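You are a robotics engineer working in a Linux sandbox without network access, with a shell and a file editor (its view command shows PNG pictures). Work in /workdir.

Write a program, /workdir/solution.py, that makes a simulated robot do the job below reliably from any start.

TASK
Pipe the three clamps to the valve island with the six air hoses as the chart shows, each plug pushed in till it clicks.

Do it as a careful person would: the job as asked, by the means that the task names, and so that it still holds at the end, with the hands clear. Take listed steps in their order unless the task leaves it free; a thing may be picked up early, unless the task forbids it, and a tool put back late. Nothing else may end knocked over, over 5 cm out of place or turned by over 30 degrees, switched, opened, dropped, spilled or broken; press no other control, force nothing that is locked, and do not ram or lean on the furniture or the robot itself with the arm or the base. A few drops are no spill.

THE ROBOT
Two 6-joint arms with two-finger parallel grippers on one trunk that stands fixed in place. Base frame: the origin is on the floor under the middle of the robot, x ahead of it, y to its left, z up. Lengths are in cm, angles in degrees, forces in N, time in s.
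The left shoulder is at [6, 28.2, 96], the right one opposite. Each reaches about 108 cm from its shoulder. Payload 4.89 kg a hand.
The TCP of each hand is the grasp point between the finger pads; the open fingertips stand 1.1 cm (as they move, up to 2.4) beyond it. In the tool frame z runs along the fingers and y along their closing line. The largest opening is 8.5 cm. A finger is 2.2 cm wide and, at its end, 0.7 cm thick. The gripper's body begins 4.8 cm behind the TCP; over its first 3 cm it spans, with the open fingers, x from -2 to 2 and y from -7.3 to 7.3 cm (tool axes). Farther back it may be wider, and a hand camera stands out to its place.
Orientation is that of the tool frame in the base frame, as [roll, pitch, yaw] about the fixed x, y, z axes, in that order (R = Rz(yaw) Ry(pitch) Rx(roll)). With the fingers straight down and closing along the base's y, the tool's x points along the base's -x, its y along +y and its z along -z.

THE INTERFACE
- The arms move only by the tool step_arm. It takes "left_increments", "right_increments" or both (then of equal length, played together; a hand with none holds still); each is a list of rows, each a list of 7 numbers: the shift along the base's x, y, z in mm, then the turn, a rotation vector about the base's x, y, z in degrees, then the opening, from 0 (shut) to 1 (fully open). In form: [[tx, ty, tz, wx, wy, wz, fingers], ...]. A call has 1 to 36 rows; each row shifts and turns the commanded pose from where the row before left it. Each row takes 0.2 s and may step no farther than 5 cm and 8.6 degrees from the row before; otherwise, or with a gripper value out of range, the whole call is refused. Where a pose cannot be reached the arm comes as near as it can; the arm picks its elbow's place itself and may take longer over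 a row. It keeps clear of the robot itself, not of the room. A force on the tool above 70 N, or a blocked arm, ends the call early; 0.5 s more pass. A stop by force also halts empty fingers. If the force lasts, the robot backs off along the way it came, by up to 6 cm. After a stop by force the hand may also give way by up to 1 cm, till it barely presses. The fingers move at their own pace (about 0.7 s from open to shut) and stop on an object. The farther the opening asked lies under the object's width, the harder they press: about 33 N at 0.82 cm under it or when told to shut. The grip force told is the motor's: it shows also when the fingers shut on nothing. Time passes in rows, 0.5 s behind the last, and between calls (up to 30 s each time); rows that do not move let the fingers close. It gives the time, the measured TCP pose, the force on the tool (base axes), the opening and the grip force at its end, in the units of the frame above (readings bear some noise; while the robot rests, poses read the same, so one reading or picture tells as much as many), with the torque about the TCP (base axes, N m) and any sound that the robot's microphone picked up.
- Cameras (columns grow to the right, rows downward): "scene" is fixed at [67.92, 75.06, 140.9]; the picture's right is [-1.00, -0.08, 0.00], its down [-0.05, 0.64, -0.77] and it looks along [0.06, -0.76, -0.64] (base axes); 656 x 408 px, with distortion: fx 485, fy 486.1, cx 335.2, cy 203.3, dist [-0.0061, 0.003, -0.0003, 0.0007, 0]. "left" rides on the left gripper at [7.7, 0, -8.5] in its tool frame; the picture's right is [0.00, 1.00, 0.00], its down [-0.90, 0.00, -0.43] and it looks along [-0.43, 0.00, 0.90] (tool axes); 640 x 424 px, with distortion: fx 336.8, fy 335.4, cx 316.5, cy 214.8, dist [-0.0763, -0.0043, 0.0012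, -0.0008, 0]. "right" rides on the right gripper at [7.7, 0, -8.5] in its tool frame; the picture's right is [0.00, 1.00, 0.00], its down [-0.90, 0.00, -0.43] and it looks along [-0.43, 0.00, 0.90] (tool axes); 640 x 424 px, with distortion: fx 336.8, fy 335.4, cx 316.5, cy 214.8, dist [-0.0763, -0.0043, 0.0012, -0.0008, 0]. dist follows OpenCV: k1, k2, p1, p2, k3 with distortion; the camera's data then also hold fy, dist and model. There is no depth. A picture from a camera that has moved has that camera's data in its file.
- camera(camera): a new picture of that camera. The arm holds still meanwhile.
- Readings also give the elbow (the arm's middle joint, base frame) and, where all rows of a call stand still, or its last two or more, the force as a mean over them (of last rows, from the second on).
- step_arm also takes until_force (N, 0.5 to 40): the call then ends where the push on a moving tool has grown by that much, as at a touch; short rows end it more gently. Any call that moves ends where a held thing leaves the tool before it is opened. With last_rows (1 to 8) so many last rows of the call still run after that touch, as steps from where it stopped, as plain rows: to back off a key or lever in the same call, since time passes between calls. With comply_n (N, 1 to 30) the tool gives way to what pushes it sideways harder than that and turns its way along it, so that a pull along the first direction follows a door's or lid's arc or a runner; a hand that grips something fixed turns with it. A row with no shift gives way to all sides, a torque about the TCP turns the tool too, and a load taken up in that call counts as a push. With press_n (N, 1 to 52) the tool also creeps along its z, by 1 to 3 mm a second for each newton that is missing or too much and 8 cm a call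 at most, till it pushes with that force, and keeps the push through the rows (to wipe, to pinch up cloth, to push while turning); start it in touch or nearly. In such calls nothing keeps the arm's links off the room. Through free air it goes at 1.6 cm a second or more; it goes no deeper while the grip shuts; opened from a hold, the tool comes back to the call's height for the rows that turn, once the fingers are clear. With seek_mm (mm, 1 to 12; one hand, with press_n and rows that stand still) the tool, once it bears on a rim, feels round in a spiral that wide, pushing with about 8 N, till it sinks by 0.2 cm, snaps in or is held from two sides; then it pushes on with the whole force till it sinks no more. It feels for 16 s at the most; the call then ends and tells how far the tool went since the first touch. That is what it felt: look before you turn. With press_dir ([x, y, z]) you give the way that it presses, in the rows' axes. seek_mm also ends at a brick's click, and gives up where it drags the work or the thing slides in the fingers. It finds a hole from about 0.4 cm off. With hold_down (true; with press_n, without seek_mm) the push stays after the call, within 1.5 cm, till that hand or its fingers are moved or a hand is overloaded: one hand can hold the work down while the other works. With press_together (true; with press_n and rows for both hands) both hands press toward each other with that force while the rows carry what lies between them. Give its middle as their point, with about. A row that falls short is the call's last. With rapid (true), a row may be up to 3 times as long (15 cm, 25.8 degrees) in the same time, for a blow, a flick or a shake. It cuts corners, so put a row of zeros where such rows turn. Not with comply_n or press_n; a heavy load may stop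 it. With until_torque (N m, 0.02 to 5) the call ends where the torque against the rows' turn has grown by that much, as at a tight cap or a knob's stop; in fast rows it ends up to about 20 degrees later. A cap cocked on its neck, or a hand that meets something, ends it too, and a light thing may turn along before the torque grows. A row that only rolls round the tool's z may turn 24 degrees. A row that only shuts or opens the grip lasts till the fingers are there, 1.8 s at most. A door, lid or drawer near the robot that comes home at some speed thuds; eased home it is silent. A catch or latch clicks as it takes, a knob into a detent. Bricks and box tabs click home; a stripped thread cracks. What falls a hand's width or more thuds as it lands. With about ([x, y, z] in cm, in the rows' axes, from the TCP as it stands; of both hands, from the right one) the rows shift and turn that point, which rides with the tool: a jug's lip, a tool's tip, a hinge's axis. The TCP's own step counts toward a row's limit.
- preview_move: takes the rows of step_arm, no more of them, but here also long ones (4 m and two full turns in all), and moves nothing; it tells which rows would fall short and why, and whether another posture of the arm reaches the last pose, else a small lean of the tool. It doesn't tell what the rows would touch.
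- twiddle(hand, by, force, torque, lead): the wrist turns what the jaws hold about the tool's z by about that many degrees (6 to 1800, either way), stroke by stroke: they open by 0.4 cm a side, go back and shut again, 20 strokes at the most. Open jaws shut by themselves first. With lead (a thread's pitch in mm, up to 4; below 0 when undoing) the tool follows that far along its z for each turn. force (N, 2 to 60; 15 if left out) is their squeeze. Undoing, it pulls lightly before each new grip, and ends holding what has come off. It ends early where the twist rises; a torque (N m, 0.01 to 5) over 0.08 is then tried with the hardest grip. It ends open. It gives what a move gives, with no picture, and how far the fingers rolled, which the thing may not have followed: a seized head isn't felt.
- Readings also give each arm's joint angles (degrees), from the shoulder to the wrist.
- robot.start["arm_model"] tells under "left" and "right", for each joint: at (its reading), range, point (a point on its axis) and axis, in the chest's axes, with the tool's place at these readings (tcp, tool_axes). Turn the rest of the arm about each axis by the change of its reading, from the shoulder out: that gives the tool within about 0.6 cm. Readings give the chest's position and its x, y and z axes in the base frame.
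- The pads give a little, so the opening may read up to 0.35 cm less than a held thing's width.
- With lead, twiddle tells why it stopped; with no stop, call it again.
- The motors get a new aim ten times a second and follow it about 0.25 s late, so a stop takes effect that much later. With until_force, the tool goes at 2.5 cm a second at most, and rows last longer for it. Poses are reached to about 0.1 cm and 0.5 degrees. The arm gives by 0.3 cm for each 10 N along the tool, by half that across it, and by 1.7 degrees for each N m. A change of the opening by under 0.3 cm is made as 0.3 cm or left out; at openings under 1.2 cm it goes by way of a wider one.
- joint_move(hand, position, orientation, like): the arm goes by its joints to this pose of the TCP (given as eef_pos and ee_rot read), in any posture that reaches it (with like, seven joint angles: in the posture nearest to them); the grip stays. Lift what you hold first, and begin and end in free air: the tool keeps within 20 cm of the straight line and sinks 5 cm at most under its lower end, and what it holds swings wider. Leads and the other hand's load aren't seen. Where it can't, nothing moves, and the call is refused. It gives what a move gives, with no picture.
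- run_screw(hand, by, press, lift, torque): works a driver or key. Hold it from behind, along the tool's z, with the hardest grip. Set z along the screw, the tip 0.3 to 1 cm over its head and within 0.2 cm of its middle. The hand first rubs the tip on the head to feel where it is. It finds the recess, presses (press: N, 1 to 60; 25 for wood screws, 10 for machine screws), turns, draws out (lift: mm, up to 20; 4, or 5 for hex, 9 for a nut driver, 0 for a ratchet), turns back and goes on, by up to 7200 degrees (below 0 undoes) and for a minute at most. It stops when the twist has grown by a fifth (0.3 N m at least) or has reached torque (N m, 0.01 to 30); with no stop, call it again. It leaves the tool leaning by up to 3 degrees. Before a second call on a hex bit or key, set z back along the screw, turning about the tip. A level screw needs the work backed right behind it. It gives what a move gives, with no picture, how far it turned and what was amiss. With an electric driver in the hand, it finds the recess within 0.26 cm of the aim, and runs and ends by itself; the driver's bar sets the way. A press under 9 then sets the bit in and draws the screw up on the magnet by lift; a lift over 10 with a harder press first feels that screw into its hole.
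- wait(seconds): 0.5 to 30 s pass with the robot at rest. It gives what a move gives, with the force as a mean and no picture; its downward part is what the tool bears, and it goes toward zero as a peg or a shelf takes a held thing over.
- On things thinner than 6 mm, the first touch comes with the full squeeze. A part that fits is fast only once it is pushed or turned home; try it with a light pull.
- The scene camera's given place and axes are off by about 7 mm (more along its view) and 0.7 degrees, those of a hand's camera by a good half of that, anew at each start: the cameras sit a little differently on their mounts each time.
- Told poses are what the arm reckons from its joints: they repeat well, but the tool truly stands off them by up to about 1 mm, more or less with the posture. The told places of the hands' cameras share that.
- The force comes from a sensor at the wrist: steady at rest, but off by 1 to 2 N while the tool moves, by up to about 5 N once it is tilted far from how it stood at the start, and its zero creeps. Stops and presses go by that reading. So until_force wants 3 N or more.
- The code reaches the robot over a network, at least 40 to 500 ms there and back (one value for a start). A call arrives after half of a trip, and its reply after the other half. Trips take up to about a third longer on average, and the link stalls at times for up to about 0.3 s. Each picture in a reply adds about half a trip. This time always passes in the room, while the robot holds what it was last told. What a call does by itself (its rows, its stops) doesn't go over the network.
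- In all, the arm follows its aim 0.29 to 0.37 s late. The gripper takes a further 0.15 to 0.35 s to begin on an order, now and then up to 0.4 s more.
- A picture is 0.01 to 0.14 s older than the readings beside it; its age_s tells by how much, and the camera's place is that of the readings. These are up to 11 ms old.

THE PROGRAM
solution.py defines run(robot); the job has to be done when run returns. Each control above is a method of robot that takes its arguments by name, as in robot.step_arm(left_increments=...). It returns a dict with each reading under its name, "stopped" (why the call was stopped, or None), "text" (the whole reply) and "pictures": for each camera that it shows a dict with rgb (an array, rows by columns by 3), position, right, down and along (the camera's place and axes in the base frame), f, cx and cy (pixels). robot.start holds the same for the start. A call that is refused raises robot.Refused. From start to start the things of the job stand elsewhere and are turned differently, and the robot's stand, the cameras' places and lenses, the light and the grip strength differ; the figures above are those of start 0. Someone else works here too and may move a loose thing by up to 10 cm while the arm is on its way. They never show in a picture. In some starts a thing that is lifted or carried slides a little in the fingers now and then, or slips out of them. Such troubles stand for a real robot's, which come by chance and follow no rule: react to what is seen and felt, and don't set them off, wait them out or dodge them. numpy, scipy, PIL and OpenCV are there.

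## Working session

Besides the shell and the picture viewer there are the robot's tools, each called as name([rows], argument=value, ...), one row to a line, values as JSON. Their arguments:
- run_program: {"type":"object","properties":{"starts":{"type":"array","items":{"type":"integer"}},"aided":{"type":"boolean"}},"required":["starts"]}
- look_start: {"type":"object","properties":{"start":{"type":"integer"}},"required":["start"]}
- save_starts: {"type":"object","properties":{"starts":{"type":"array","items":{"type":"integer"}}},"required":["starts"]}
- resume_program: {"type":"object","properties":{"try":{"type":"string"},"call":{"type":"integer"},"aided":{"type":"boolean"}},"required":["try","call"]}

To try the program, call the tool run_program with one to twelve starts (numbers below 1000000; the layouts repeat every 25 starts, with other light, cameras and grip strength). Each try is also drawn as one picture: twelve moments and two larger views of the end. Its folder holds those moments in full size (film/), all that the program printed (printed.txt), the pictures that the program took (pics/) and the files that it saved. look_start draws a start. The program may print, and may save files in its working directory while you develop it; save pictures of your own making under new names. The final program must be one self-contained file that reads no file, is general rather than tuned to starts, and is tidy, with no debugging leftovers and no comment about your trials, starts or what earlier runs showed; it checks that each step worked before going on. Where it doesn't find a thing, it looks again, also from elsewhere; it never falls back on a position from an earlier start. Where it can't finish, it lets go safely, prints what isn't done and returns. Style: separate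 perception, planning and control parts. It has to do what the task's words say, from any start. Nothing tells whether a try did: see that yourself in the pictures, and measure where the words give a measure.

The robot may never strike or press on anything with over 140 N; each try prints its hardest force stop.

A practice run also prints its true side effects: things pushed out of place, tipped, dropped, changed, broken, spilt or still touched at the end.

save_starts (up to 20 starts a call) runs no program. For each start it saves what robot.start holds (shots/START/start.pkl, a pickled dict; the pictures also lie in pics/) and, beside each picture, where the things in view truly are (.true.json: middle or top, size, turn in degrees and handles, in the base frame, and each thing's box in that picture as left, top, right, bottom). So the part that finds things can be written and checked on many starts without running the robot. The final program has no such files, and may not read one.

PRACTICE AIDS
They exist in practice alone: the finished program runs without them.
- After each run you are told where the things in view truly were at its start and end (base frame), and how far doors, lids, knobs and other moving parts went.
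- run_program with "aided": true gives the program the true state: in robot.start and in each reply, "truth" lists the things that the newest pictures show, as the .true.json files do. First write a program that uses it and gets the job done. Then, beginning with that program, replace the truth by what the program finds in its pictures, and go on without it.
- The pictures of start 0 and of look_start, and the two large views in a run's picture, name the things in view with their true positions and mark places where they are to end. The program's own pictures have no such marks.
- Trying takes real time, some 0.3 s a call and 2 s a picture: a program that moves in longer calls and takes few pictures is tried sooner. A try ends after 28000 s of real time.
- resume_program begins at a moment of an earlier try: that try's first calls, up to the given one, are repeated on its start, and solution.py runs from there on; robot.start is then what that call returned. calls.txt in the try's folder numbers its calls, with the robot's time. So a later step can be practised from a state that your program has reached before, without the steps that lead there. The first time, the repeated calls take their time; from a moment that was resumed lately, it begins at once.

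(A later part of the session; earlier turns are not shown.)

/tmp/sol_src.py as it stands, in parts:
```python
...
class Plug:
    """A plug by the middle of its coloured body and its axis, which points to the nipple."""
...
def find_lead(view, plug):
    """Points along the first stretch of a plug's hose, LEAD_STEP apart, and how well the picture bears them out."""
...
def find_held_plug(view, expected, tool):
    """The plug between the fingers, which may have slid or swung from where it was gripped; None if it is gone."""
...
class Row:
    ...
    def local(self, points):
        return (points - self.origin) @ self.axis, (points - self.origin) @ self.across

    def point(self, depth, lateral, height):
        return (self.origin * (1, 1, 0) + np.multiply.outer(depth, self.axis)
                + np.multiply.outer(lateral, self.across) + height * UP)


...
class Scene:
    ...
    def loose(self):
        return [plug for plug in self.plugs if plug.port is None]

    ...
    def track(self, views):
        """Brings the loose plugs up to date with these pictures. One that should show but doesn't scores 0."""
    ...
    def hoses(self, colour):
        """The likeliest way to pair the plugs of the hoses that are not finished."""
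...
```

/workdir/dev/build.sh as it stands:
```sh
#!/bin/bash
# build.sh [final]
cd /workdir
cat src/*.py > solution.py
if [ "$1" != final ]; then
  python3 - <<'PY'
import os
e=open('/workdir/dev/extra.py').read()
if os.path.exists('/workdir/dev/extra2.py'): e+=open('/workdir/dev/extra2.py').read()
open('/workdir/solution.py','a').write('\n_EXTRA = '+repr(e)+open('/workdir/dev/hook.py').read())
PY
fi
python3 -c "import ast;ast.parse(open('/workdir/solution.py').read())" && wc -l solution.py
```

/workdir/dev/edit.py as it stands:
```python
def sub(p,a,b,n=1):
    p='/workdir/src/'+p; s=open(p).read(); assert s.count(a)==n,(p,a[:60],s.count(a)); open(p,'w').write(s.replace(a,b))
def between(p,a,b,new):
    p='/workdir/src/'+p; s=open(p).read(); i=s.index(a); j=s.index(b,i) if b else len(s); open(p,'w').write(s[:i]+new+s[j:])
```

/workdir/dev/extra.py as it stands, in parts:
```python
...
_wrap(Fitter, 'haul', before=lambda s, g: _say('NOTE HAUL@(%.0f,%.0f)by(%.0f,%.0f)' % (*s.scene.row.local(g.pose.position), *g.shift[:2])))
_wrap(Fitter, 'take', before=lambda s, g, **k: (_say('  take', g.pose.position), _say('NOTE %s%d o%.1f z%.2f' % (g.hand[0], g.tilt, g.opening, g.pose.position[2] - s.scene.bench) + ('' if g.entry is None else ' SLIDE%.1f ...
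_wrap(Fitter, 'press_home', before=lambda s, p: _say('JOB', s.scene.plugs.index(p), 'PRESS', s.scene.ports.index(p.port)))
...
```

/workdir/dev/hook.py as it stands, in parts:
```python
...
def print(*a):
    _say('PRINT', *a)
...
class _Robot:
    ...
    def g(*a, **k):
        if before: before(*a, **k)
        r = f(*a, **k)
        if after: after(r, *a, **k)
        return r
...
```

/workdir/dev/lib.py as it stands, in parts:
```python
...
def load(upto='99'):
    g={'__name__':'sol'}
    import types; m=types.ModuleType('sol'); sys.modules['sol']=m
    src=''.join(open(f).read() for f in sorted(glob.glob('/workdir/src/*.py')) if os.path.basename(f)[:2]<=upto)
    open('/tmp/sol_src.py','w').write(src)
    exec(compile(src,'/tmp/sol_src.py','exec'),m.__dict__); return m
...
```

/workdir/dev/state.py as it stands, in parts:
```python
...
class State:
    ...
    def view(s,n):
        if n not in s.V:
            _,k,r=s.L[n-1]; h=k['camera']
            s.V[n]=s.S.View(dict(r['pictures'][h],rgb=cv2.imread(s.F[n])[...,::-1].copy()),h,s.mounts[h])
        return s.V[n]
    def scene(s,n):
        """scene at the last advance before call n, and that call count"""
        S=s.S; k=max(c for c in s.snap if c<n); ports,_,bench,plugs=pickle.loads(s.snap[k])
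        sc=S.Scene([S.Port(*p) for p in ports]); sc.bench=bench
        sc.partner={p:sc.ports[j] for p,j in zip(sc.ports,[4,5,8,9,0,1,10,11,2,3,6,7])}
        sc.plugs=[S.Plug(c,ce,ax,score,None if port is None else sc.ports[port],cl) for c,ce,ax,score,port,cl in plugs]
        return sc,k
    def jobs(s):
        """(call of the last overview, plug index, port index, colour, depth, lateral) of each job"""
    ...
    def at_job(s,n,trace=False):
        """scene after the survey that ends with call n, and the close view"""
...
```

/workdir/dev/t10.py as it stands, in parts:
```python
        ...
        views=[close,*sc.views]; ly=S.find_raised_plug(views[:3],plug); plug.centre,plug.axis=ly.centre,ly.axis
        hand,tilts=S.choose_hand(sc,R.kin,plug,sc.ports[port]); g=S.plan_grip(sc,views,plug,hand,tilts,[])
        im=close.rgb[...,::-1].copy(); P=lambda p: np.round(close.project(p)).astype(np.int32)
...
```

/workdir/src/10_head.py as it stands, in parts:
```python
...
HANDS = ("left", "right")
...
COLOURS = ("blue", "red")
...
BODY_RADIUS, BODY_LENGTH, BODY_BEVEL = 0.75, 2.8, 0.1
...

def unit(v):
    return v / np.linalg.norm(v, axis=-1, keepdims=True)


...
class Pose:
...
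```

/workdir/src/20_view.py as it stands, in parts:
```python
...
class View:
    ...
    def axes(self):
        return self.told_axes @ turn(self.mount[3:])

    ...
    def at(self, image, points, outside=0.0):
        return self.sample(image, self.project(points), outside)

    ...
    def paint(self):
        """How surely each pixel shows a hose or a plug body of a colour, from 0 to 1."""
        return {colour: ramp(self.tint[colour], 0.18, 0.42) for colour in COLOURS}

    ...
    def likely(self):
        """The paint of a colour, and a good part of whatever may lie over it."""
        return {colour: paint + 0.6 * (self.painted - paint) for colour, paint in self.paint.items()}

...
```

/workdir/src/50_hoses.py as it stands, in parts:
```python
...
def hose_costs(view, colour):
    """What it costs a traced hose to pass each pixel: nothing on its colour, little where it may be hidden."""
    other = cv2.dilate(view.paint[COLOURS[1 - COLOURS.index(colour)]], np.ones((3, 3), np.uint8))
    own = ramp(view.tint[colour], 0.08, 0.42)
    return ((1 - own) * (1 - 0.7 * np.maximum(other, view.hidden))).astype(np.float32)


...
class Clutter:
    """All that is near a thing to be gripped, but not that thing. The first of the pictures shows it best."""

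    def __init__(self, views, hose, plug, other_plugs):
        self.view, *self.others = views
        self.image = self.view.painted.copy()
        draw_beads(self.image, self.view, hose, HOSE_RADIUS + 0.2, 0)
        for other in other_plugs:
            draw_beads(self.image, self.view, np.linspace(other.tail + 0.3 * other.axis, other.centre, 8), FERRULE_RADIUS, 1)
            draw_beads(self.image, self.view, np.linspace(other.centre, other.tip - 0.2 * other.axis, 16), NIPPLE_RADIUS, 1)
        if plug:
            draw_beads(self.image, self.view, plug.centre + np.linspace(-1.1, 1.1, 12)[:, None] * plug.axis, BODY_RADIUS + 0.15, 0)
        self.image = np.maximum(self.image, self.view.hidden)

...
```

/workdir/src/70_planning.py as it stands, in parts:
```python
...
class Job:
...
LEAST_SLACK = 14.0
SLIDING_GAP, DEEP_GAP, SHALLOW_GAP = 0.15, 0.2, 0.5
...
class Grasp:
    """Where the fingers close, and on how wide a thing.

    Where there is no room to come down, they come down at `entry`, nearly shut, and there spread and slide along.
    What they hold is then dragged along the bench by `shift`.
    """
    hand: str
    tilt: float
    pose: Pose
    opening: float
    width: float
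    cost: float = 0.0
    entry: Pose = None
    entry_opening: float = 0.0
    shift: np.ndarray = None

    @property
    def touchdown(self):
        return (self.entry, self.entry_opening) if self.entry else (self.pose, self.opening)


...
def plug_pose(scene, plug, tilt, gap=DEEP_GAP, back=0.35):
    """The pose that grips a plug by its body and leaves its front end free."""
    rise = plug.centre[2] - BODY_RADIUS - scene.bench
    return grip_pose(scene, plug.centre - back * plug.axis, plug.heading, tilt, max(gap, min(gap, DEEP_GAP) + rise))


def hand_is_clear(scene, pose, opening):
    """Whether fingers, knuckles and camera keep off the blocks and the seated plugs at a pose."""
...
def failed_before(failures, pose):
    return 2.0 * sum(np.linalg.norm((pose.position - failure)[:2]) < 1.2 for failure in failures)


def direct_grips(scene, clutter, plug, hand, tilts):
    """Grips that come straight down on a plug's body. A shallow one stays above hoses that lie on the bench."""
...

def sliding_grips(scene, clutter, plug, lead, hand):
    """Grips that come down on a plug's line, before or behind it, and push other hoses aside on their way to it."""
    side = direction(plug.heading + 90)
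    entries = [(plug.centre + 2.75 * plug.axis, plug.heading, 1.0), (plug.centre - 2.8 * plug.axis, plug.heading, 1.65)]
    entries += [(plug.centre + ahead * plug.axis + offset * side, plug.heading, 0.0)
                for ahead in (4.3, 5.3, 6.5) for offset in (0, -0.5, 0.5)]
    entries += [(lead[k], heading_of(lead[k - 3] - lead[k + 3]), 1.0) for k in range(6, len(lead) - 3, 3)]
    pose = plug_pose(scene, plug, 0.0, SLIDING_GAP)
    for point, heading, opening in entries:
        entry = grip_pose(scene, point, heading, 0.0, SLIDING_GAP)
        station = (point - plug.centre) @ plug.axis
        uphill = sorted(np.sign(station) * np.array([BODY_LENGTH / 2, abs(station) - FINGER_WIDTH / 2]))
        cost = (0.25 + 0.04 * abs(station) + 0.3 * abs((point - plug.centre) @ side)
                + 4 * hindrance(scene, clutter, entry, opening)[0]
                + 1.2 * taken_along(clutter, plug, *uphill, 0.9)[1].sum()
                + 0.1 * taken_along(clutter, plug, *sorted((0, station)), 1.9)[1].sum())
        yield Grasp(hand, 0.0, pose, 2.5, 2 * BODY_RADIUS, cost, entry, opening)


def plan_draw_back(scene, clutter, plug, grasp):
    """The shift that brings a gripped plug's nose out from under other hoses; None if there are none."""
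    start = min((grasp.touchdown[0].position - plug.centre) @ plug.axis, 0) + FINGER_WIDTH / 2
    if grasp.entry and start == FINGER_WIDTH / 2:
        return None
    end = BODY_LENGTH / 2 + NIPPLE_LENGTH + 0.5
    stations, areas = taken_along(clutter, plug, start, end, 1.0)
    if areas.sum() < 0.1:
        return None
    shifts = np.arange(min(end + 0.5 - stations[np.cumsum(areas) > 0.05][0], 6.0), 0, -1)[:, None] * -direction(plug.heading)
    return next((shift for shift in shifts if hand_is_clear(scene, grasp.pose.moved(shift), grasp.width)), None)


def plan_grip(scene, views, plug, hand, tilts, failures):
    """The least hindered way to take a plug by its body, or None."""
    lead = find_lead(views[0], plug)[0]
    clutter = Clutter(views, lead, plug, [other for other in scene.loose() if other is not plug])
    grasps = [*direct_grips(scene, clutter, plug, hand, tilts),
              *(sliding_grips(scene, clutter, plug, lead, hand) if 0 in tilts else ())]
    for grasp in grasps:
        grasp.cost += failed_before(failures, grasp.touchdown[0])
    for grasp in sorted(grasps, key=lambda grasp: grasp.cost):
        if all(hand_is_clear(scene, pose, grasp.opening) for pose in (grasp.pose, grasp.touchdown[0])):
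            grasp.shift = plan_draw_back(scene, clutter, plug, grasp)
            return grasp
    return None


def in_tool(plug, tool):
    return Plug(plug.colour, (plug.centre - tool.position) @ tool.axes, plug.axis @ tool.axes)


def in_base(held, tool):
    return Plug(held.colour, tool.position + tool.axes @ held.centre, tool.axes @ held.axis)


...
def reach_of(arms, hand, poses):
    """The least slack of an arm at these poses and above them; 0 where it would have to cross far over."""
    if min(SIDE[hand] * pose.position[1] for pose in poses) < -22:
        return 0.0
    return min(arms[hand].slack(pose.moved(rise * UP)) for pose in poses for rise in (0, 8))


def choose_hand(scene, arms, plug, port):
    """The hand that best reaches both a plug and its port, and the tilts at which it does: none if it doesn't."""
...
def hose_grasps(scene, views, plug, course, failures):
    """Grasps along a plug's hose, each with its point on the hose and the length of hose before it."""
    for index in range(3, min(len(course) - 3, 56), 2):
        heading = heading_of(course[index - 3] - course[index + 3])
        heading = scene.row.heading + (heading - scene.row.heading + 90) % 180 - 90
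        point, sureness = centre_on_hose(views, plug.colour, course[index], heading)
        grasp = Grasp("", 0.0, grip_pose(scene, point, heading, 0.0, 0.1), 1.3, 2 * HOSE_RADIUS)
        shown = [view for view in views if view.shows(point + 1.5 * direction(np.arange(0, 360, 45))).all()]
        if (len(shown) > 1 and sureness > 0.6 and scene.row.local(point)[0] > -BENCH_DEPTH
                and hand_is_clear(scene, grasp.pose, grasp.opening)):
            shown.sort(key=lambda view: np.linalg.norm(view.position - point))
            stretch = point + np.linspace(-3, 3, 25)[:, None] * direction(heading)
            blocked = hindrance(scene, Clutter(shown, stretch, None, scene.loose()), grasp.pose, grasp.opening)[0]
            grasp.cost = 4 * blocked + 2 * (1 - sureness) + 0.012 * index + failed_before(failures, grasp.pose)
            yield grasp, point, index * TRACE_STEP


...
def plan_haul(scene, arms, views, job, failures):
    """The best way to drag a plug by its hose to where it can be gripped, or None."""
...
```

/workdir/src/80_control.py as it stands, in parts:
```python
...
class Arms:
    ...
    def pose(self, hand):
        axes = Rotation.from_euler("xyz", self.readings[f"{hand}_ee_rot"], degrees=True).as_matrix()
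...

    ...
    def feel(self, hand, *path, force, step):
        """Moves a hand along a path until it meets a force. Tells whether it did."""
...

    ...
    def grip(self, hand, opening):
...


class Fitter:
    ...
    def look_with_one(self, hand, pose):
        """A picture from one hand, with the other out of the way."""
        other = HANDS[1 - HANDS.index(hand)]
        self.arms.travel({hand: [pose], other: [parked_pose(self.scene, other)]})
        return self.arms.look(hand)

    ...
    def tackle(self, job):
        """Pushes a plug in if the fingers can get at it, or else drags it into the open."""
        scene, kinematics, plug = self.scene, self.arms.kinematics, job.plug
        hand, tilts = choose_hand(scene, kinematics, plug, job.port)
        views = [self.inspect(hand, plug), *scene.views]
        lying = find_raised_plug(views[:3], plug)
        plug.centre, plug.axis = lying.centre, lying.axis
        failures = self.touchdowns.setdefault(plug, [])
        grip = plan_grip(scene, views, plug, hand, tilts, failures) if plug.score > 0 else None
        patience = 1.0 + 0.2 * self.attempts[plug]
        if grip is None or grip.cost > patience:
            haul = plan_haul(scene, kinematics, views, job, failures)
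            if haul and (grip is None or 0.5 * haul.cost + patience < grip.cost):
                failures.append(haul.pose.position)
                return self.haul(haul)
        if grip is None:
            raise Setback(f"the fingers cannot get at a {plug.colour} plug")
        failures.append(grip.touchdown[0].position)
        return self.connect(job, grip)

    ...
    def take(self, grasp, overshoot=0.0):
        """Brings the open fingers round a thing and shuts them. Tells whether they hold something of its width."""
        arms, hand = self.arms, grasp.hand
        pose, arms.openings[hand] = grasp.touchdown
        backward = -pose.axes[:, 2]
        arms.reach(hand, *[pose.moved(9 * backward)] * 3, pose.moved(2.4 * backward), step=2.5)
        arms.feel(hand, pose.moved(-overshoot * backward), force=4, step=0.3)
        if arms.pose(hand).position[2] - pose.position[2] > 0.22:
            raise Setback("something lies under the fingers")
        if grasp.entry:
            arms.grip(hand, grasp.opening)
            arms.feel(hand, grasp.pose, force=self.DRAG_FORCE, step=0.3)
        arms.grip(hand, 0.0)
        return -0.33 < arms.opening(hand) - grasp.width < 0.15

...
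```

```bash
cd /workdir/dev && python3 - <<'E'
from edit import *
sub('50_hoses.py','''    def __init__(self, views, hose, plug, other_plugs):
        self.view, *self.others = views''','''    def __init__(self, views, colour, hose, plug, other_plugs):
        self.view, *self.others = views''')
sub('50_hoses.py','''        self.image = np.maximum(self.image, self.view.hidden)''','''        self.image = np.max([self.image, self.view.paint[other_colour(colour)], self.view.hidden], axis=0)''')
sub('50_hoses.py','''view.paint[COLOURS[1 - COLOURS.index(colour)]]''','''view.paint[other_colour(colour)]''')
sub('10_head.py','''def unit(v):''','''def other_hand(hand):
    return HANDS[1 - HANDS.index(hand)]


def other_colour(colour):
    return COLOURS[1 - COLOURS.index(colour)]


def unit(v):''')
sub('70_planning.py','Clutter(views, lead, plug,','Clutter(views, plug.colour, lead, plug,')
sub('70_planning.py','Clutter(shown, stretch,','Clutter(shown, plug.colour, stretch,')
E
cd /workdir && sed -i 's/HANDS\[1 - HANDS.index(hand)\]/other_hand(hand)/' src/80_control.py && cat dev/edit.py && python3 dev/brief.py '015_*'
```

```text
def sub(p,a,b,n=1):
    p='/workdir/src/'+p; s=open(p).read(); assert s.count(a)==n,(p,a[:60],s.count(a)); open(p,'w').write(s.replace(a,b))
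def between(p,a,b,new):
    p='/workdir/src/'+p; s=open(p).read(); i=s.index(a); j=s.index(b,i) if b else len(s); open(p,'w').write(s[:i]+new+s[j:])
===== 015_start1  chart ok bench 73.96 real 2239 cpu 72 calls 602
.11.7.9.3.5.1
#116 2 b(-13.7,-5.8,h-21) 2 c0.38 l0 o2.7 z2.55 !! something lies under the fingers 
#124 2 b(-13.7,-5.7,h-22) 2 c1.28 haul0.37 HAUL@(-27,0)by(-6,10) r0 o1.5 z2.45 
#136 2 b(-21.0,0.6,h-43) 8 c3.16 haul1.11 HAUL@(-25,4)by(-0,4) r0 o1.5 z2.45 !! something lies under the fingers 
#145 2 b(-20.0,0.4,h-40) 8 c4.81 haul1.70 HAUL@(-23,3)by(-1,-3) l0 o1.5 z2.45 !! something lies under the fingers 
#154 2 b(-19.9,0.3,h-38) 8 c4.75 haul2.62 HAUL@(-23,3)by(-0,4) r0 o1.5 z2.45 !! something lies under the fingers 
#163 2 b(-19.8,0.3,h-38) 8 c4.60 haul3.66 HAUL@(-23,2)by(-1,-3) l0 o1.5 z2.45 !! something lies under the fingers .4.0
#202 3 b(-17.7,0.8,h-19) 2 c3.61 haul1.98 HAUL@(-23,2)by(1,4) l0 o1.5 z2.45 !! something lies under the fingers 
#211 3 b(-17.7,0.9,h-20) 2 c3.68 haul2.89 HAUL@(-23,2)by(1,4) l0 o1.5 z2.45 !! something lies under the fingers 
#220 3 b(-17.8,0.8,h-20) 2 c3.51 haul4.03 HAUL@(-23,2)by(1,4) l0 o1.5 z2.45 !! something lies under the fingers 
#229 3 b(-17.7,0.9,h-20) 2 c3.83 haul5.06 HAUL@(-23,3)by(1,4) l0 o1.5 z2.45 !! something lies under the fingers 
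#238 3 b(-17.7,0.8,h-20) 2 c3.88 haul5.96 l0 o2.7 z2.85 !! something lies under the fingers 
#246 3 b(-17.7,0.9,h-20) 2 c4.74 haul5.72 HAUL@(-21,2)by(-1,4) l0 o1.5 z2.45 !! something lies under the fingers 
#255 0 b(-10.2,-23.2,h-3) 6 c5.01 haul0.21 HAUL@(-16,-23)by(-8,-0) r0 o1.5 z2.45 .6.10
#297 3 b(-17.7,0.8,h-21) 2 c4.29 haul1.90 HAUL@(-23,2)by(1,4) l0 o1.5 z2.45 !! something lies under the fingers 
#306 3 b(-17.7,0.7,h-20) 2 c3.66 haul3.00 HAUL@(-23,2)by(1,4) l0 o1.5 z2.45 !! something lies under the fingers 
#315 3 b(-17.7,0.8,h-20) 2 c3.66 haul4.18 l0 o2.7 z2.85 !! something lies under the fingers 
#323 3 b(-17.7,0.8,h-19) 2 c5.03 haul4.04 HAUL@(-23,2)by(1,4) l0 o1.5 z2.45 !! something lies under the fingers 
#332 3 b(-17.6,0.8,h-19) 2 c4.92 haul5.24 l0 o2.7 z2.85 !! something lies under the fingers 
#340 3 b(-17.7,0.7,h-21) 2 c6.13 haul4.95 HAUL@(-23,2)by(1,4) l0 o1.5 z2.45 !! something lies under the fingers 
#349 2 b(-19.5,-0.1,h-42) 8 c5.30 haul5.57 HAUL@(-24,4)by(-0,6) r0 o1.5 z2.45 !! something lies under the fingers 
#358 2 b(-19.5,-0.1,h-42) 8 c5.29 haul5.85 HAUL@(-22,2)by(-1,-3) l0 o1.5 z2.45 !! something lies under the fingers 
#367 2 b(-19.5,-0.2,h-42) 8 c5.60 haul6.53 HAUL@(-24,4)by(2,6) l0 o1.5 z2.45 !! something lies under the fingers 
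#376 2 b(-19.5,-0.2,h-42) 8 c5.67 haul6.87 r0 o2.7 z2.85 !! something lies under the fingers 
#384 2 b(-19.5,-0.1,h-43) 8 c6.32 haul6.78 HAUL@(-22,2)by(-1,-3) l0 o1.5 z2.45 !! something lies under the fingers 
#393 2 b(-19.5,-0.2,h-42) 8 c6.48 haul7.64 r0 o2.7 z2.85 !! something lies under the fingers 
#401 3 b(-17.6,0.6,h-20) 2 c6.61 haul7.37 HAUL@(-21,2)by(-1,4) l0 o1.5 z2.45 !! something lies under the fingers 
#410 3 b(-17.6,0.7,h-20) 2 c6.35 nohaul l0 o2.7 z2.85 !! something lies under the fingers 
#418 3 b(-17.5,0.6,h-20) 2 c7.61 nohaul l0 o2.7 z2.85 !! something lies under the fingers 
#426 3 b(-17.5,0.7,h-20) 2 c8.53 nohaul l0 o2.7 z2.85 !! something lies under the fingers 
#434 3 b(-17.5,0.6,h-21) 2 c9.56 haul7.87 HAUL@(-21,2)by(-1,3) l0 o1.5 z2.45 !! something lies under the fingers 
#443 3 b(-17.5,0.7,h-20) 2 c9.68 nohaul l0 o2.7 z2.85 !! something lies under the fingers 
#451 2 b(-19.4,-0.2,h-43) 8 c7.50 haul7.36 HAUL@(-24,4)by(-0,4) r0 o1.5 z2.45 !! something lies under the fingers 
#460 2 b(-19.4,-0.2,h-43) 8 c7.48 nohaul r0 o2.7 z2.85 !! something lies under the fingers 
#468 2 b(-19.5,-0.2,h-43) 8 c8.58 nohaul r0 o2.7 z2.85 !! something lies under the fingers 
#476 2 b(-19.4,-0.2,h-43) 8 c9.54 nohaul r0 o2.7 z2.85 !! something lies under the fingers 
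#484 2 b(-19.4,-0.1,h-43) 8 c10.46 nohaul r0 o2.7 z2.85 !! something lies under the fingers 
#492 2 b(-19.4,-0.2,h-44) 8 c11.38 nohaul r0 o2.7 z2.85 !! something lies under the fingers 
#500 3 b(-17.6,0.6,h-20) 2 c10.78 nohaul l0 o2.7 z2.85 !! something lies under the fingers 
#508 3 b(-17.6,0.6,h-21) 2 c11.63 nohaul l0 o2.7 z2.85 !! something lies under the fingers 
#516 3 b(-17.6,0.6,h-20) 2 c12.59 nohaul l0 o2.7 z2.85 !! something lies under the fingers 
#524 3 b(-17.5,0.6,h-20) 2 c13.55 nohaul l0 o2.7 z2.85 !! something lies under the fingers 
#532 3 b(-17.5,0.6,h-21) 2 c14.73 nohaul l0 o2.7 z2.85 !! something lies under the fingers 
#540 3 b(-17.5,0.6,h-21) 2 c15.76 nohaul l0 o2.7 z2.85 !! something lies under the fingers 
#548 2 b(-19.3,-0.2,h-44) 8 c12.85 nohaul r0 o2.7 z2.85 !! something lies under the fingers 
#556 2 b(-19.3,-0.2,h-44) 8 c13.54 nohaul r0 o2.7 z2.85 !! something lies under the fingers 
#564 2 b(-19.3,-0.2,h-44) 8 c14.62 nohaul r0 o2.7 z2.85 !! something lies under the fingers 
#572 2 b(-19.3,-0.2,h-44) 8 c15.71 nohaul r0 o2.7 z2.85 !! something lies under the fingers 
#580 2 b(-19.3,-0.2,h-44) 8 c16.72 nohaul r0 o2.7 z2.85 !! something lies under the fingers 
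#588 2 b(-19.3,-0.2,h-44) 8 c17.71 nohaul r0 o2.7 z2.85 !! something lies under the fingers 
#596 3 b(-17.6,0.6,h-20) 2 c16.64 nohaul l0 o2.7 z2.85 !! something lies under the fingers !! Not finished (too many attempts): counted from the left, these ports have no plug clicked  
===== 015_start10  chart ok bench 73.99 real 1547 cpu 75 calls 288
.11.7
#62 10 r(-12.5,13.1,h7) 9 c7.18 haul0.18 HAUL@(-22,12)by(-4,1) l0 o1.5 z2.45 .3
#98 6 r(-13.6,0.3,h-25) 9 c1.54 haul0.45 HAUL@(-17,2)by(-3,1) r0 o1.5 z2.45 
#110 6 r(-16.6,0.1,h-33) 9 c0.84 haul0.25 HAUL@(-20,3)by(-3,1) r0 o1.5 z2.45 .9.4.0.1
#182 10 r(-14.3,-1.1,h-70) 5 c0.95 haul0.32 HAUL@(-17,6)by(-11,-0) r0 o1.5 z2.45 .5
#215 0 b(-11.4,-11.7,h74) 2 raised 1.5 c0.12 l15 o2.2 z4.25 held p1 s0.79 -0.01,0.12,0.01 SNAP 
#230 3 b(-6.9,-12.7,h-48) 8 c0.44 r15 o2.7 z2.75 held p-2 s0.96 -0.14,0.06,-0.05 SNAP 
#245 4 b(-15.6,-21.5,h-2) 6 c1.67 haul0.13 HAUL@(-21,-21)by(-4,-0) l0 o1.5 z2.45 
#257 4 b(-19.6,-21.8,h-4) 6 c0.32 l15 o2.7 z2.75 held p0 s0.83 0.01,0.16,-0.00 SNAP .10
#287 seats !! DONE n12 -0.19..-0.08 
===== 015_start12  chart ok bench 73.97 real 1037 cpu 22 calls 216
.3.9.5.1.8.2
#113 5 b(3.4,33.0,h12) 4 nogrip haul0.80 HAUL@(-13,35)by(-10,10) l0 o1.5 z2.45 .4.0.7.11.6.10
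#215 seats !! DONE n12 -0.19..-0.08 
===== 015_start14  chart ok bench 73.92 real 1778 cpu 91 calls 344
#32 9 r(-7.7,7.5,h-25) 9 c2.17 haul0.20 HAUL@(-16,11)by(-4,2) l0 o1.5 z2.45 
#53 9 r(-11.5,9.7,h-28) 9 c3.83 haul0.17 HAUL@(-20,14)by(-4,1) l0 o1.5 z2.45 
#65 9 r(-15.8,11.0,h-24) 9 c3.45 haul0.45 HAUL@(-30,18)by(-4,1) l0 o1.5 z2.45 
#77 10 r(-20.4,9.9,h-52) 3 c6.77 haul0.50 HAUL@(-30,23)by(0,-14) l0 o1.5 z2.45 
#89 9 r(-16.6,8.1,h21) 9 c0.06 r15 o2.7 z2.75 held p2 s0.92 0.24,0.04,0.05 seek[0.93,0.06,-0.23] SNAP 
#105 10 r(-8.3,-21.8,h-81) 3 c0.50 l15 o2.7 z2.75 held p-11 s1.00 0.19,0.00,-0.01 NOSNAP SNAP .4.0.5
#166 7 r(-13.9,16.1,h72) 1 haul0.30 HAUL@(-18,7)by(-11,-0) r0 o1.5 z2.45 .1
#193 0 b(-10.2,-13.6,h-34) 2 c9.13 haul0.29 HAUL@(-14,-11)by(-8,8) r0 o1.5 z2.45 
#205 0 b(-15.5,-5.6,h-22) 2 c1.39 haul0.09 HAUL@(-20,-4)by(-3,-2) l0 o1.5 z2.45 
#217 0 b(-15.4,-6.3,h-5) 2 c0.53 l15 o2.7 z2.75 held p0 s0.96 0.08,0.03,-0.01 SNAP 
#232 1 b(-14.0,-7.6,h-67) 8 c3.71 haul0.32 HAUL@(-19,3)by(-11,3) r0 o1.5 z2.45 .8.6.10
#289 8 r(-15.7,-13.7,h-27) 7 c7.37 haul0.26 HAUL@(-21,-11)by(-4,-7) l0 o1.5 z2.45 
#301 8 r(-19.4,-20.1,h-25) 7 c10.69 haul1.26 HAUL@(-24,-18)by(-2,4) l0 o1.5 z2.45 .7.11
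#343 seats !! DONE n12 -0.14..-0.01 
===== 015_start15  chart ok bench 74.02 real 3677 cpu 411 calls 1017
#26 4 b(-15.9,16.0,h-8) 0 c3.85 haul0.23 HAUL@(-28,18)by(-4,2) r0 o1.5 z2.45 .5.1
#71 4 b(-18.4,13.1,h-20) 0 haul0.14 HAUL@(-24,16)by(-4,2) r0 o1.5 z2.45 .0
#107 0 b(-19.1,11.7,h-11) 4 nohaul !! the fingers cannot get at a blue plug 
#122 0 b(-19.1,11.7,h-11) 4 nohaul !! the fingers cannot get at a blue plug 
#137 0 b(-19.1,11.7,h-11) 4 nohaul !! the fingers cannot get at a blue plug 
#152 0 b(-19.1,11.7,h-11) 4 nohaul !! the fingers cannot get at a blue plug 
#167 0 b(-19.1,11.7,h-11) 4 nohaul !! the fingers cannot get at a blue plug 
#182 0 b(-19.1,11.7,h-11) 4 nohaul !! the fingers cannot get at a blue plug .8.2.7.11
#293 6 r(-10.3,4.7,h-1) 3 c2.55 haul0.27 HAUL@(-20,5)by(-11,0) r0 o1.5 z2.45 .3
#338 7 r(-16.1,-2.6,h-67) 9 c2.43 haul0.30 HAUL@(-19,4)by(-10,-5) l0 o1.5 z2.45 .9
#383 5 b(-1.7,-30.3,h-37) 6 nogrip haul0.49 HAUL@(-19,-20)by(-11,0) r0 o1.5 z2.45 
#404 5 b(-10.0,-23.4,h-15) 6 c2.15 haul0.23 HAUL@(-19,-21)by(-4,-4) r0 o1.5 z2.45 .6.10
#473 0 b(-19.1,11.7,h-11) 4 nohaul !! the fingers cannot get at a blue plug 
#488 0 b(-19.1,11.7,h-11) 4 nohaul !! the fingers cannot get at a blue plug 
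#503 0 b(-19.1,11.7,h-11) 4 nohaul !! the fingers cannot get at a blue plug 
#518 0 b(-19.1,11.7,h-11) 4 nohaul !! the fingers cannot get at a blue plug 
#533 0 b(-19.1,11.7,h-11) 4 nohaul !! the fingers cannot get at a blue plug 
#548 0 b(-19.1,11.7,h-11) 4 nohaul !! the fingers cannot get at a blue plug 
#563 0 b(-19.1,11.7,h-11) 4 nohaul !! the fingers cannot get at a blue plug 
#578 0 b(-19.1,11.7,h-11) 4 nohaul !! the fingers cannot get at a blue plug 
#593 0 b(-19.1,11.7,h-11) 4 nohaul !! the fingers cannot get at a blue plug 
#608 0 b(-19.1,11.7,h-11) 4 nohaul !! the fingers cannot get at a blue plug 
#623 0 b(-19.1,11.7,h-11) 4 nohaul !! the fingers cannot get at a blue plug 
#638 0 b(-19.1,11.7,h-11) 4 nohaul !! the fingers cannot get at a blue plug 
#653 0 b(-19.1,11.7,h-11) 4 nohaul !! the fingers cannot get at a blue plug 
#668 0 b(-19.1,11.7,h-11) 4 nohaul !! the fingers cannot get at a blue plug 
#683 0 b(-19.1,11.7,h-11) 4 nohaul !! the fingers cannot get at a blue plug 
#698 0 b(-19.1,11.7,h-11) 4 nohaul !! the fingers cannot get at a blue plug 
#713 0 b(-19.1,11.7,h-11) 4 nohaul !! the fingers cannot get at a blue plug 
#728 0 b(-19.1,11.7,h-11) 4 nohaul !! the fingers cannot get at a blue plug 
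#743 0 b(-19.1,11.7,h-11) 4 nohaul !! the fingers cannot get at a blue plug 
#758 0 b(-19.1,11.7,h-11) 4 nohaul !! the fingers cannot get at a blue plug 
#773 0 b(-19.1,11.7,h-11) 4 nohaul !! the fingers cannot get at a blue plug 
#788 0 b(-19.1,11.7,h-11) 4 nohaul !! the fingers cannot get at a blue plug 
#803 0 b(-19.1,11.7,h-11) 4 nohaul !! the fingers cannot get at a blue plug 
#818 0 b(-19.1,11.7,h-11) 4 nohaul !! the fingers cannot get at a blue plug 
#833 0 b(-19.1,11.7,h-11) 4 nohaul !! the fingers cannot get at a blue plug 
#848 0 b(-19.1,11.7,h-11) 4 nohaul !! the fingers cannot get at a blue plug 
#863 0 b(-19.1,11.7,h-11) 4 nohaul !! the fingers cannot get at a blue plug 
#878 0 b(-19.1,11.7,h-11) 4 nohaul !! the fingers cannot get at a blue plug 
#893 0 b(-19.1,11.7,h-11) 4 nohaul !! the fingers cannot get at a blue plug 
#908 0 b(-19.1,11.7,h-11) 4 nohaul !! the fingers cannot get at a blue plug 
#923 0 b(-19.1,11.7,h-11) 4 nohaul !! the fingers cannot get at a blue plug 
#938 0 b(-19.1,11.7,h-11) 4 nohaul !! the fingers cannot get at a blue plug 
#953 0 b(-19.1,11.7,h-11) 4 nohaul !! the fingers cannot get at a blue plug 
#968 0 b(-19.1,11.7,h-11) 4 nohaul !! the fingers cannot get at a blue plug 
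#983 0 b(-19.1,11.7,h-11) 4 nohaul !! the fingers cannot get at a blue plug 
#998 0 b(-19.1,11.7,h-11) 4 nohaul !! the fingers cannot get at a blue plug 
#1013 0 b(-19.1,11.7,h-11) 4 nohaul !! the fingers cannot get at a blue plug !! Not finished (too many attempts): counted from the left, these ports have no plug clicked  
===== 015_start21  chart ok bench 73.92 real 1867 cpu 44 calls 350
.7.11.3.9.5.1.4.0
#149 5 b(-14.2,-4.6,h-74) 2 raised 0.3 c3.68 haul1.11 HAUL@(-15,4)by(-11,3) r0 o1.5 z2.45 !! something lies under the fingers 
#164 5 b(-14.3,-4.5,h-73) 2 raised 0.3 c3.27 haul1.16 HAUL@(-15,9)by(-14,4) r0 o1.5 z2.45 GUARD 
#176 0 b(-17.1,-3.5,h-93) 2 c1.63 haul1.55 HAUL@(-16,3)by(-7,4) r0 o1.5 z2.45 !! something lies under the fingers 
#185 0 b(-17.1,-3.5,h-94) 2 c1.78 haul2.11 HAUL@(-13,13)by(-10,10) l0 o1.5 z2.45 GUARD SNAG 
#199 0 b(-16.4,1.3,h-92) 2 c7.92 haul1.30 HAUL@(-16,15)by(-11,3) l0 o1.5 z2.45 GUARD SNAG 
#213 5 b(-16.0,2.8,h-94) 2 c7.17 haul0.79 HAUL@(-20,22)by(-10,5) l0 o1.5 z2.45 .6.10
#255 5 b(-16.8,10.1,h-88) 2 c6.88 haul0.69 HAUL@(-17,17)by(-8,-0) l0 o1.5 z2.45 GUARD SNAG 
#269 5 b(-16.7,11.0,h-94) 2 raised 0.7 c6.95 haul0.80 HAUL@(-17,16)by(-7,4) l0 o1.5 z2.45 GUARD 
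#281 5 b(-17.0,11.1,h-76) 2 c10.45 haul0.86 HAUL@(-21,31)by(-10,10) l0 o1.5 z2.45 .8
#308 5 b(-16.3,18.9,h86) 2 c0.45 l15 o2.2 z2.75 !! the left hand fell short of its aim 
#315 5 b(-16.3,18.9,h86) 2 c1.47 l15 o2.2 z2.75 !! the left hand fell short of its aim 
#322 5 b(-16.3,18.9,h87) 2 c2.42 haul0.42 HAUL@(-19,4)by(-8,-8) r0 o1.5 z2.45 .2
#349 seats !! DONE n12 -0.14..-0.05 
===== 015_start22  chart ok bench 73.90 real 1229 cpu 38 calls 222
.5.1.8
#68 5 b(-8.3,-2.8,h18) 2 c1.77 haul0.52 HAUL@(-14,-4)by(-5,-3) r0 o1.5 z2.45 
#86 5 b(-12.6,-3.8,h38) 2 haul0.67 HAUL@(-22,-15)by(0,-6) r0 o1.5 z2.45 
#98 5 b(-23.1,-17.1,h140) 2 c3.05 haul1.91 HAUL@(-19,-21)by(1,-3) r0 o1.5 z2.45 !! something lies under the fingers 
#107 5 b(-23.0,-17.2,h142) 2 c3.28 haul2.22 HAUL@(-18,-22)by(3,11) r0 o1.5 z2.45 .2.7.11.9
#179 7 r(-2.3,8.7,h33) 3 nogrip haul0.62 HAUL@(-18,-0)by(-4,-14) r0 o1.5 z2.45 
#191 7 r(-10.0,3.9,h58) 3 c0.10 l15 o2.7 z2.75 held p0 s0.79 -0.42,-0.06,-0.05 SNAP SNAG SNAG SNAG SNAG SNAG !! Not finished (the left hand is caught): counted from the left, these ports have no plug cl SNAG SNAG SNAG SNAG SNAG 
===== 015_start24  chart ok bench 73.97 real 1158 cpu 30 calls 252
.9.3.5.1
#83 2 b(-11.2,22.4,h48) 4 c1.79 haul0.25 HAUL@(-22,13)by(-6,0) r0 o1.5 z2.45 
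#95 2 b(-14.7,17.3,h10) 4 c4.08 haul0.17 HAUL@(-21,16)by(-3,3) l0 o1.5 z2.45 .2.8.11
#152 6 r(-16.1,-4.2,h68) 7 c1.77 haul0.24 HAUL@(-20,-14)by(-6,-6) l0 o1.5 z2.45 .7.4.0.6
#224 4 b(-4.4,-27.4,h-51) 10 haul0.27 HAUL@(-8,-24)by(0,4) r0 o1.5 z2.45 .10
#251 seats !! DONE n12 -0.16..-0.07 
===== 015_start4  chart ok bench 73.95 real 2151 cpu 180 calls 497
#23 7 r(-11.1,-15.9,h-31) 7 c1.43 haul0.15 HAUL@(-16,-13)by(1,4) r0 o1.5 z2.45 
#35 10 r(-14.9,-20.0,h-36) 11 c2.72 haul0.46 HAUL@(-26,-12)by(-4,-14) l0 o1.5 z2.45 .3.9.4.0
#107 6 r(-8.6,17.0,h10) 5 c10.05 haul0.34 HAUL@(-23,14)by(-6,2) l0 o1.5 z2.45 
#119 6 r(-14.3,16.0,h-1) 5 c3.32 haul0.28 HAUL@(-25,16)by(-8,-8) l0 o1.5 z2.45 .5
#155 11 r(-19.9,17.2,h12) 1 nohaul !! the fingers cannot get at a red plug 
#170 11 r(-19.9,17.2,h12) 1 nohaul !! the fingers cannot get at a red plug 
#185 11 r(-19.9,17.2,h12) 1 nohaul !! the fingers cannot get at a red plug 
#200 11 r(-19.9,17.2,h12) 1 nohaul !! the fingers cannot get at a red plug 
#215 11 r(-19.9,17.2,h12) 1 nohaul !! the fingers cannot get at a red plug 
#230 11 r(-19.9,17.2,h12) 1 nohaul !! the fingers cannot get at a red plug 
#245 2 b(-15.5,-0.6,h12) 2 haul0.26 HAUL@(-25,-3)by(-3,5) l0 o1.5 z2.45 .2
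#281 3 b(-15.7,-6.7,h-61) 8 c1.02 haul0.23 HAUL@(-19,-1)by(-10,-6) l0 o1.5 z2.45 .8
#308 7 r(-17.0,-16.3,h11) 7 c3.65 haul0.32 HAUL@(-22,-17)by(-1,3) r0 o1.5 z2.45 !! something lies under the fingers 
#317 7 r(-17.1,-16.4,h11) 7 c3.58 haul1.35 HAUL@(-22,-17)by(-1,3) r0 o1.5 z2.45 !! something lies under the fingers 
#326 7 r(-17.0,-16.4,h11) 7 c3.98 haul2.52 HAUL@(-22,-17)by(-1,3) r0 o1.5 z2.45 !! something lies under the fingers 
#335 7 r(-17.1,-16.4,h11) 7 c4.07 haul3.28 HAUL@(-22,-17)by(-1,3) r0 o1.5 z2.45 !! something lies under the fingers 
#344 7 r(-17.1,-16.4,h11) 7 c3.85 haul4.33 HAUL@(-22,-17)by(-1,3) r0 o1.5 z2.45 !! something lies under the fingers .11
#368 1 b(-4.1,-18.9,h-1) 6 nogrip haul0.11 HAUL@(-9,-19)by(-3,-1) r0 o1.5 z2.45 
#380 1 b(-4.8,-21.8,h-18) 6 c3.76 haul0.22 HAUL@(-17,-18)by(-4,1) r0 o1.5 z2.45 
#392 1 b(-6.9,-20.2,h-12) 6 c1.04 haul0.17 HAUL@(-16,-18)by(-4,-0) r0 o1.5 z2.45 
#404 1 b(-9.0,-19.2,h-3) 6 c4.25 haul0.25 HAUL@(-20,-18)by(-4,-0) r0 o1.5 z2.45 
#416 1 b(-10.8,-20.6,h-7) 6 c2.81 haul0.22 HAUL@(-23,-18)by(-4,1) r0 o1.5 z2.45 
#428 1 b(-14.4,-20.4,h-9) 6 c0.66 l0 o2.2 z2.85 held p-0 s0.88 -0.02,0.01,-0.00 SNAP .10
#458 11 r(-15.0,24.5,h72) 1 c0.78 l0 o2.7 z2.55 !! something lies under the fingers 
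#466 11 r(-15.3,24.7,h73) 1 c1.25 l0 o2.7 z2.55 held p0 s0.83 -0.10,0.03,-0.01 SNAP .7
#496 seats !! DONE n12 -0.11..-0.05 
```

```bash
cd /workdir && grep -n -A9 '^  #308' runs/015_start21/log.txt | cut -c1-220; cd dev && python3 t10.py 015_start4:23,155,308,35,107,380 015_start15:107,26,293 015_start22:86,68,98 015_start1:136,202,255 015_start21:213,255,149
```

```text
476:  #308 cam right
477-SURVEY 5b(-16,19,h86,0.76) || 0-5 v11 m99
478-JOB 5 b(-16.3,18.9,h86) 2 [88.58  6.02 77.97]
479-  #309 t774(4) lr n11     
480-  #310 cam left
481-  inspect b(72.17 9.47 74.67 h-95 p0.0 s0.78)
482-NOTE c0.45
483-  take [72.24 10.36 76.67]
484-NOTE l15 o2.2 z2.75
485-  #311 t778(4) l n28  [72.46 12.2  85.95] [172.6   6.  -16.1] F[-0.1, 1.3, 0.9] o2.23/0   
```

View /workdir/v/a.png

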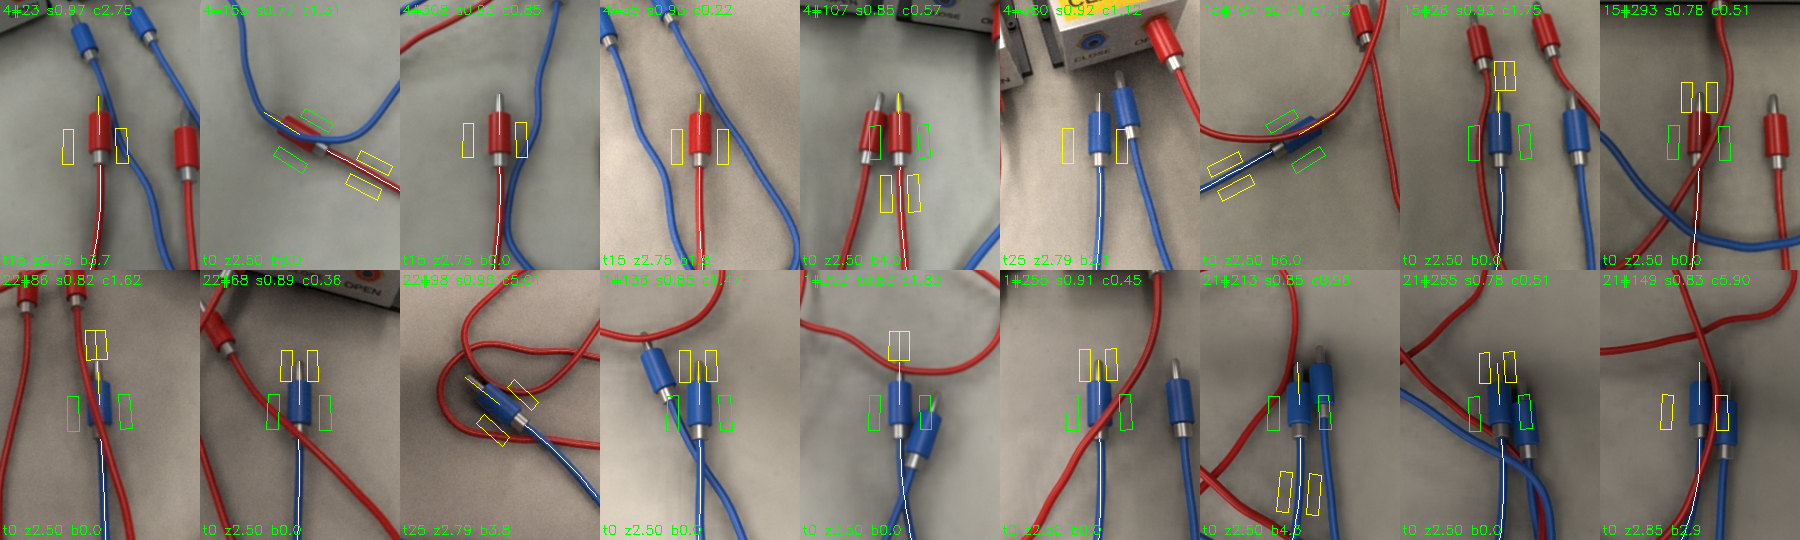

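```bash
cd /workdir/dev && python3 - <<'E'
from edit import *
sub('70_planning.py','''    Where there is no room to come down, they come down at `entry`, nearly shut, and there spread and slide along.
    What they hold is then dragged along the bench by `shift`.''','''    Where there is no room to come down, they come down at the first pose of `slide`, nearly shut,
    and there spread and slide along. What they hold is then dragged along the bench by `shift`.''')
sub('70_planning.py','''    entry: Pose = None
''','''    slide: tuple = ()
''')
sub('70_planning.py','''(self.entry, self.entry_opening) if self.entry else''','''(self.slide[0], self.entry_opening) if self.slide else''')
sub('70_planning.py','''def sliding_grips(scene, clutter, plug, lead, hand):''','''def sliding_grips(scene, clutter, plug, lead, hand, tilt):''')
sub('70_planning.py','''    pose = plug_pose(scene, plug, 0.0, SLIDING_GAP)
''','''    upright, pose = (plug_pose(scene, plug, angle, SLIDING_GAP) for angle in (0.0, tilt))
''')
sub('70_planning.py','''        yield Grasp(hand, 0.0, pose, 2.5, 2 * BODY_RADIUS, cost, entry, opening)''','''        yield Grasp(hand, tilt, pose, 2.5, 2 * BODY_RADIUS, cost, (entry, upright), opening)''')
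sub('70_planning.py','''    if grasp.entry and start''','''    if grasp.slide and start''')
between('70_planning.py','def plan_grip(','def in_tool(','''def plan_grip(scene, arms, views, plug, hand, tilts, failures):
    """The least hindered way to take a plug by its body, or None."""
    if not tilts or plug.score == 0:
        return None
    lead = find_lead(views[0], plug)[0]
    clutter = Clutter(views, plug.colour, lead, plug, [other for other in scene.loose() if other is not plug])
    grasps = [*direct_grips(scene, clutter, plug, hand, tilts),
              *sliding_grips(scene, clutter, plug, lead, hand, min(tilts))]
    for grasp in grasps:
        grasp.cost += failed_before(failures, grasp.touchdown[0])
    for grasp in sorted(grasps, key=lambda grasp: grasp.cost):
        if (all(hand_is_clear(scene, pose, grasp.opening) for pose in (grasp.pose, *grasp.slide))
                and reach_of(arms, hand, (grasp.pose, *grasp.slide)) >= LEAST_SLACK / 2):
            grasp.shift = plan_draw_back(scene, clutter, plug, grasp)
            return grasp
    return None


''')
sub('80_control.py','''plan_grip(scene, views, plug, hand, tilts, failures) if plug.score > 0 else None''','''plan_grip(scene, kinematics, views, plug, hand, tilts, failures)''')
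sub('80_control.py','''        if grasp.entry:
            arms.grip(hand, grasp.opening)
            arms.feel(hand, grasp.pose,''','''        if grasp.slide:
            arms.grip(hand, grasp.opening)
            arms.feel(hand, *grasp.slide[1:], grasp.pose,''')
s=open('/workdir/dev/extra.py').read()
s=s.replace("'' if g.entry is None else ' SLIDE%.1f/%.1f' % (-(g.entry.position - g.pose.position) @ g.pose.axes[:, 0], g.entry_opening)","'' if not g.slide else ' SLIDE%.1f/%.1f' % (-(g.slide[0].position - g.slide[1].position) @ g.slide[1].axes[:, 0], g.entry_opening)")
open('/workdir/dev/extra.py','w').write(s)
s=open('t10.py').read().replace('S.plan_grip(sc,views','S.plan_grip(sc,R.kin,views'); open('t10.py','w').write(s)
E
cat > t11.py <<'E'
# held-plug check on logged held views: the current find_held_plug against what the run found
from state import *
S=load(); bad=0; tot=0; H=[]
for d in sorted(glob.glob('/workdir/runs/015_*')):
    R=State(S,d.split('/')[-1]); n=0; col=None
    for l in R.text:
        w=l.split()
        if w and w[0].startswith('#'): n=int(w[0][1:])
        m=re.match(r'JOB (\d+) ([rb])\(',l)
        if m: col={'r':'red','b':'blue'}[m[2]]
        m=re.match(r'NOTE ([lr])(\d+) o\S+ z(\S+)',l)
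        if m: tilt=float(m[2]); z=float(m[3])
        if l.startswith('NOTE held'):
            v=R.view(n); r=R.L[n-2][2]; h=v.hand
            tool=S.Pose(np.array(r[h+'_eef_pos']),S.Rotation.from_euler('xyz',r[h+'_ee_rot'],degrees=True).as_matrix())
            class B: bench=74.
            p=S.Plug(col,np.array([70,0,74.75]),np.array([1.,0,0])); held=S.in_tool(p,S.plug_pose(B,p,tilt))
            f=S.find_held_plug(v,S.in_base(held,tool),tool); tot+=1
            if f is None: bad+=1; print(d[-12:],n,l)
            else: H.append(v.at(v.likely[col], f.tail - np.array([0.3, 0.55, 0.8])[:, None] * f.axis).mean())
print(tot,bad,np.sort(H)[:10])
E
python3 t11.py; python3 t10.py 015_start4:23,308,380 015_start22:98 015_start21:149 >/dev/null
cat > t12.py <<'E'
from state import *
import time
S=load()
for a in sys.argv[1:]:
    name,ns=a.split(':'); R=State(S,name); J={j[0]:j for j in R.jobs()}
    for n in map(int,ns.split(',')):
        t=time.time()
        _,i,port,c,d,l=J[n]; sc,close=R.at_job(n,True); sc.track([close])
        plug=min((p for p in sc.loose() if p.colour[0]==c),key=lambda p:np.linalg.norm((p.centre-sc.row.point(d,l,74.7))))
        hose=[h for h in sc.hoses(plug.colour) if plug in h.plugs][0]
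        views=[close,*sc.views]; g=S.plan_haul(sc,R.kin,views,S.Job(plug,sc.ports[port],hose),[])
        hand,tilts=S.choose_hand(sc,R.kin,plug,sc.ports[port]); gg=S.plan_grip(sc,R.kin,views,plug,hand,tilts,[])
        print(name,n,(d,l),'haul',g and (round(g.cost,2),np.round(sc.row.local(g.pose.position)),g.shift[:2]),'grip',gg and (round(gg.cost,2),gg.tilt,len(gg.slide)),tilts,'%.1fs'%(time.time()-t))
E
python3 t12.py 015_start4:23,155,308,368,380 015_start22:98,179 015_start21:149 015_start1:202 015_start15:107,383
```

```text
101 0 [0.91 0.94 0.96 0.99 0.99 0.99 1.   1.   1.   1.  ]
015_start4 23 (-11.1, -15.9) haul (np.float64(0.27), array([-16., -13.]), array([-6.06,  3.5 ])) grip (np.float64(0.49), 15.0, 2) [15.0, 25.0] 3.2s
015_start4 155 (-19.9, 17.2) haul (np.float64(0.4), array([-21.,  11.]), array([-6.06, -3.5 ])) grip (np.float64(1.31), 0.0, 2) [15.0, 0.0, 25.0] 6.5s
015_start4 308 (-17.0, -16.3) haul (np.float64(4.24), array([-22., -17.]), array([-3.5 ,  6.06])) grip (np.float64(0.36), 15.0, 2) [15.0, 25.0] 1.5s
015_start4 368 (-4.1, -18.9) haul (np.float64(0.19), array([ -9., -19.]), array([-6.76, -1.81])) grip None [15.0, 25.0] 1.6s
015_start4 380 (-4.8, -21.8) haul (np.float64(0.2), array([ -9., -20.]), array([-6.76,  1.81])) grip (np.float64(0.4), 15.0, 2) [15.0, 25.0] 1.6s
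015_start22 98 (-23.1, -17.1) haul (np.float64(2.38), array([-17., -23.]), array([ 3.85, 14.5 ])) grip (np.float64(2.84), 15.0, 2) [15.0, 25.0] 2.3s
015_start22 179 (-2.3, 8.7) haul (np.float64(0.77), array([-19.,  -1.]), array([ -3.08, -11.6 ])) grip None [15.0, 0.0, 25.0] 1.2s
015_start21 149 (-14.2, -4.6) haul (np.float64(1.53), array([-15.,   9.]), array([-14.5 ,   3.84])) grip (np.float64(6.0), 0.0, 0) [15.0, 0.0, 25.0] 2.9s
015_start1 202 (-17.7, 0.8) haul (np.float64(2.15), array([-23.,   2.]), array([-4.94, -4.96])) grip (np.float64(1.83), 0.0, 2) [15.0, 0.0, 25.0] 1.2s
015_start15 107 (-19.1, 11.7) haul (np.float64(0.34), array([-20.,  17.]), array([-7.8 , -4.49])) grip (np.float64(1.13), 0.0, 2) [15.0, 0.0, 25.0] 8.0s
015_start15 383 (-1.7, -30.3) haul (np.float64(0.73), array([-19., -20.]), array([-8.69,  2.35])) grip None [15.0, 0.0, 25.0] 3.0s
```

```bash
cd /workdir && dev/build.sh
```

```text
1862 solution.py
```

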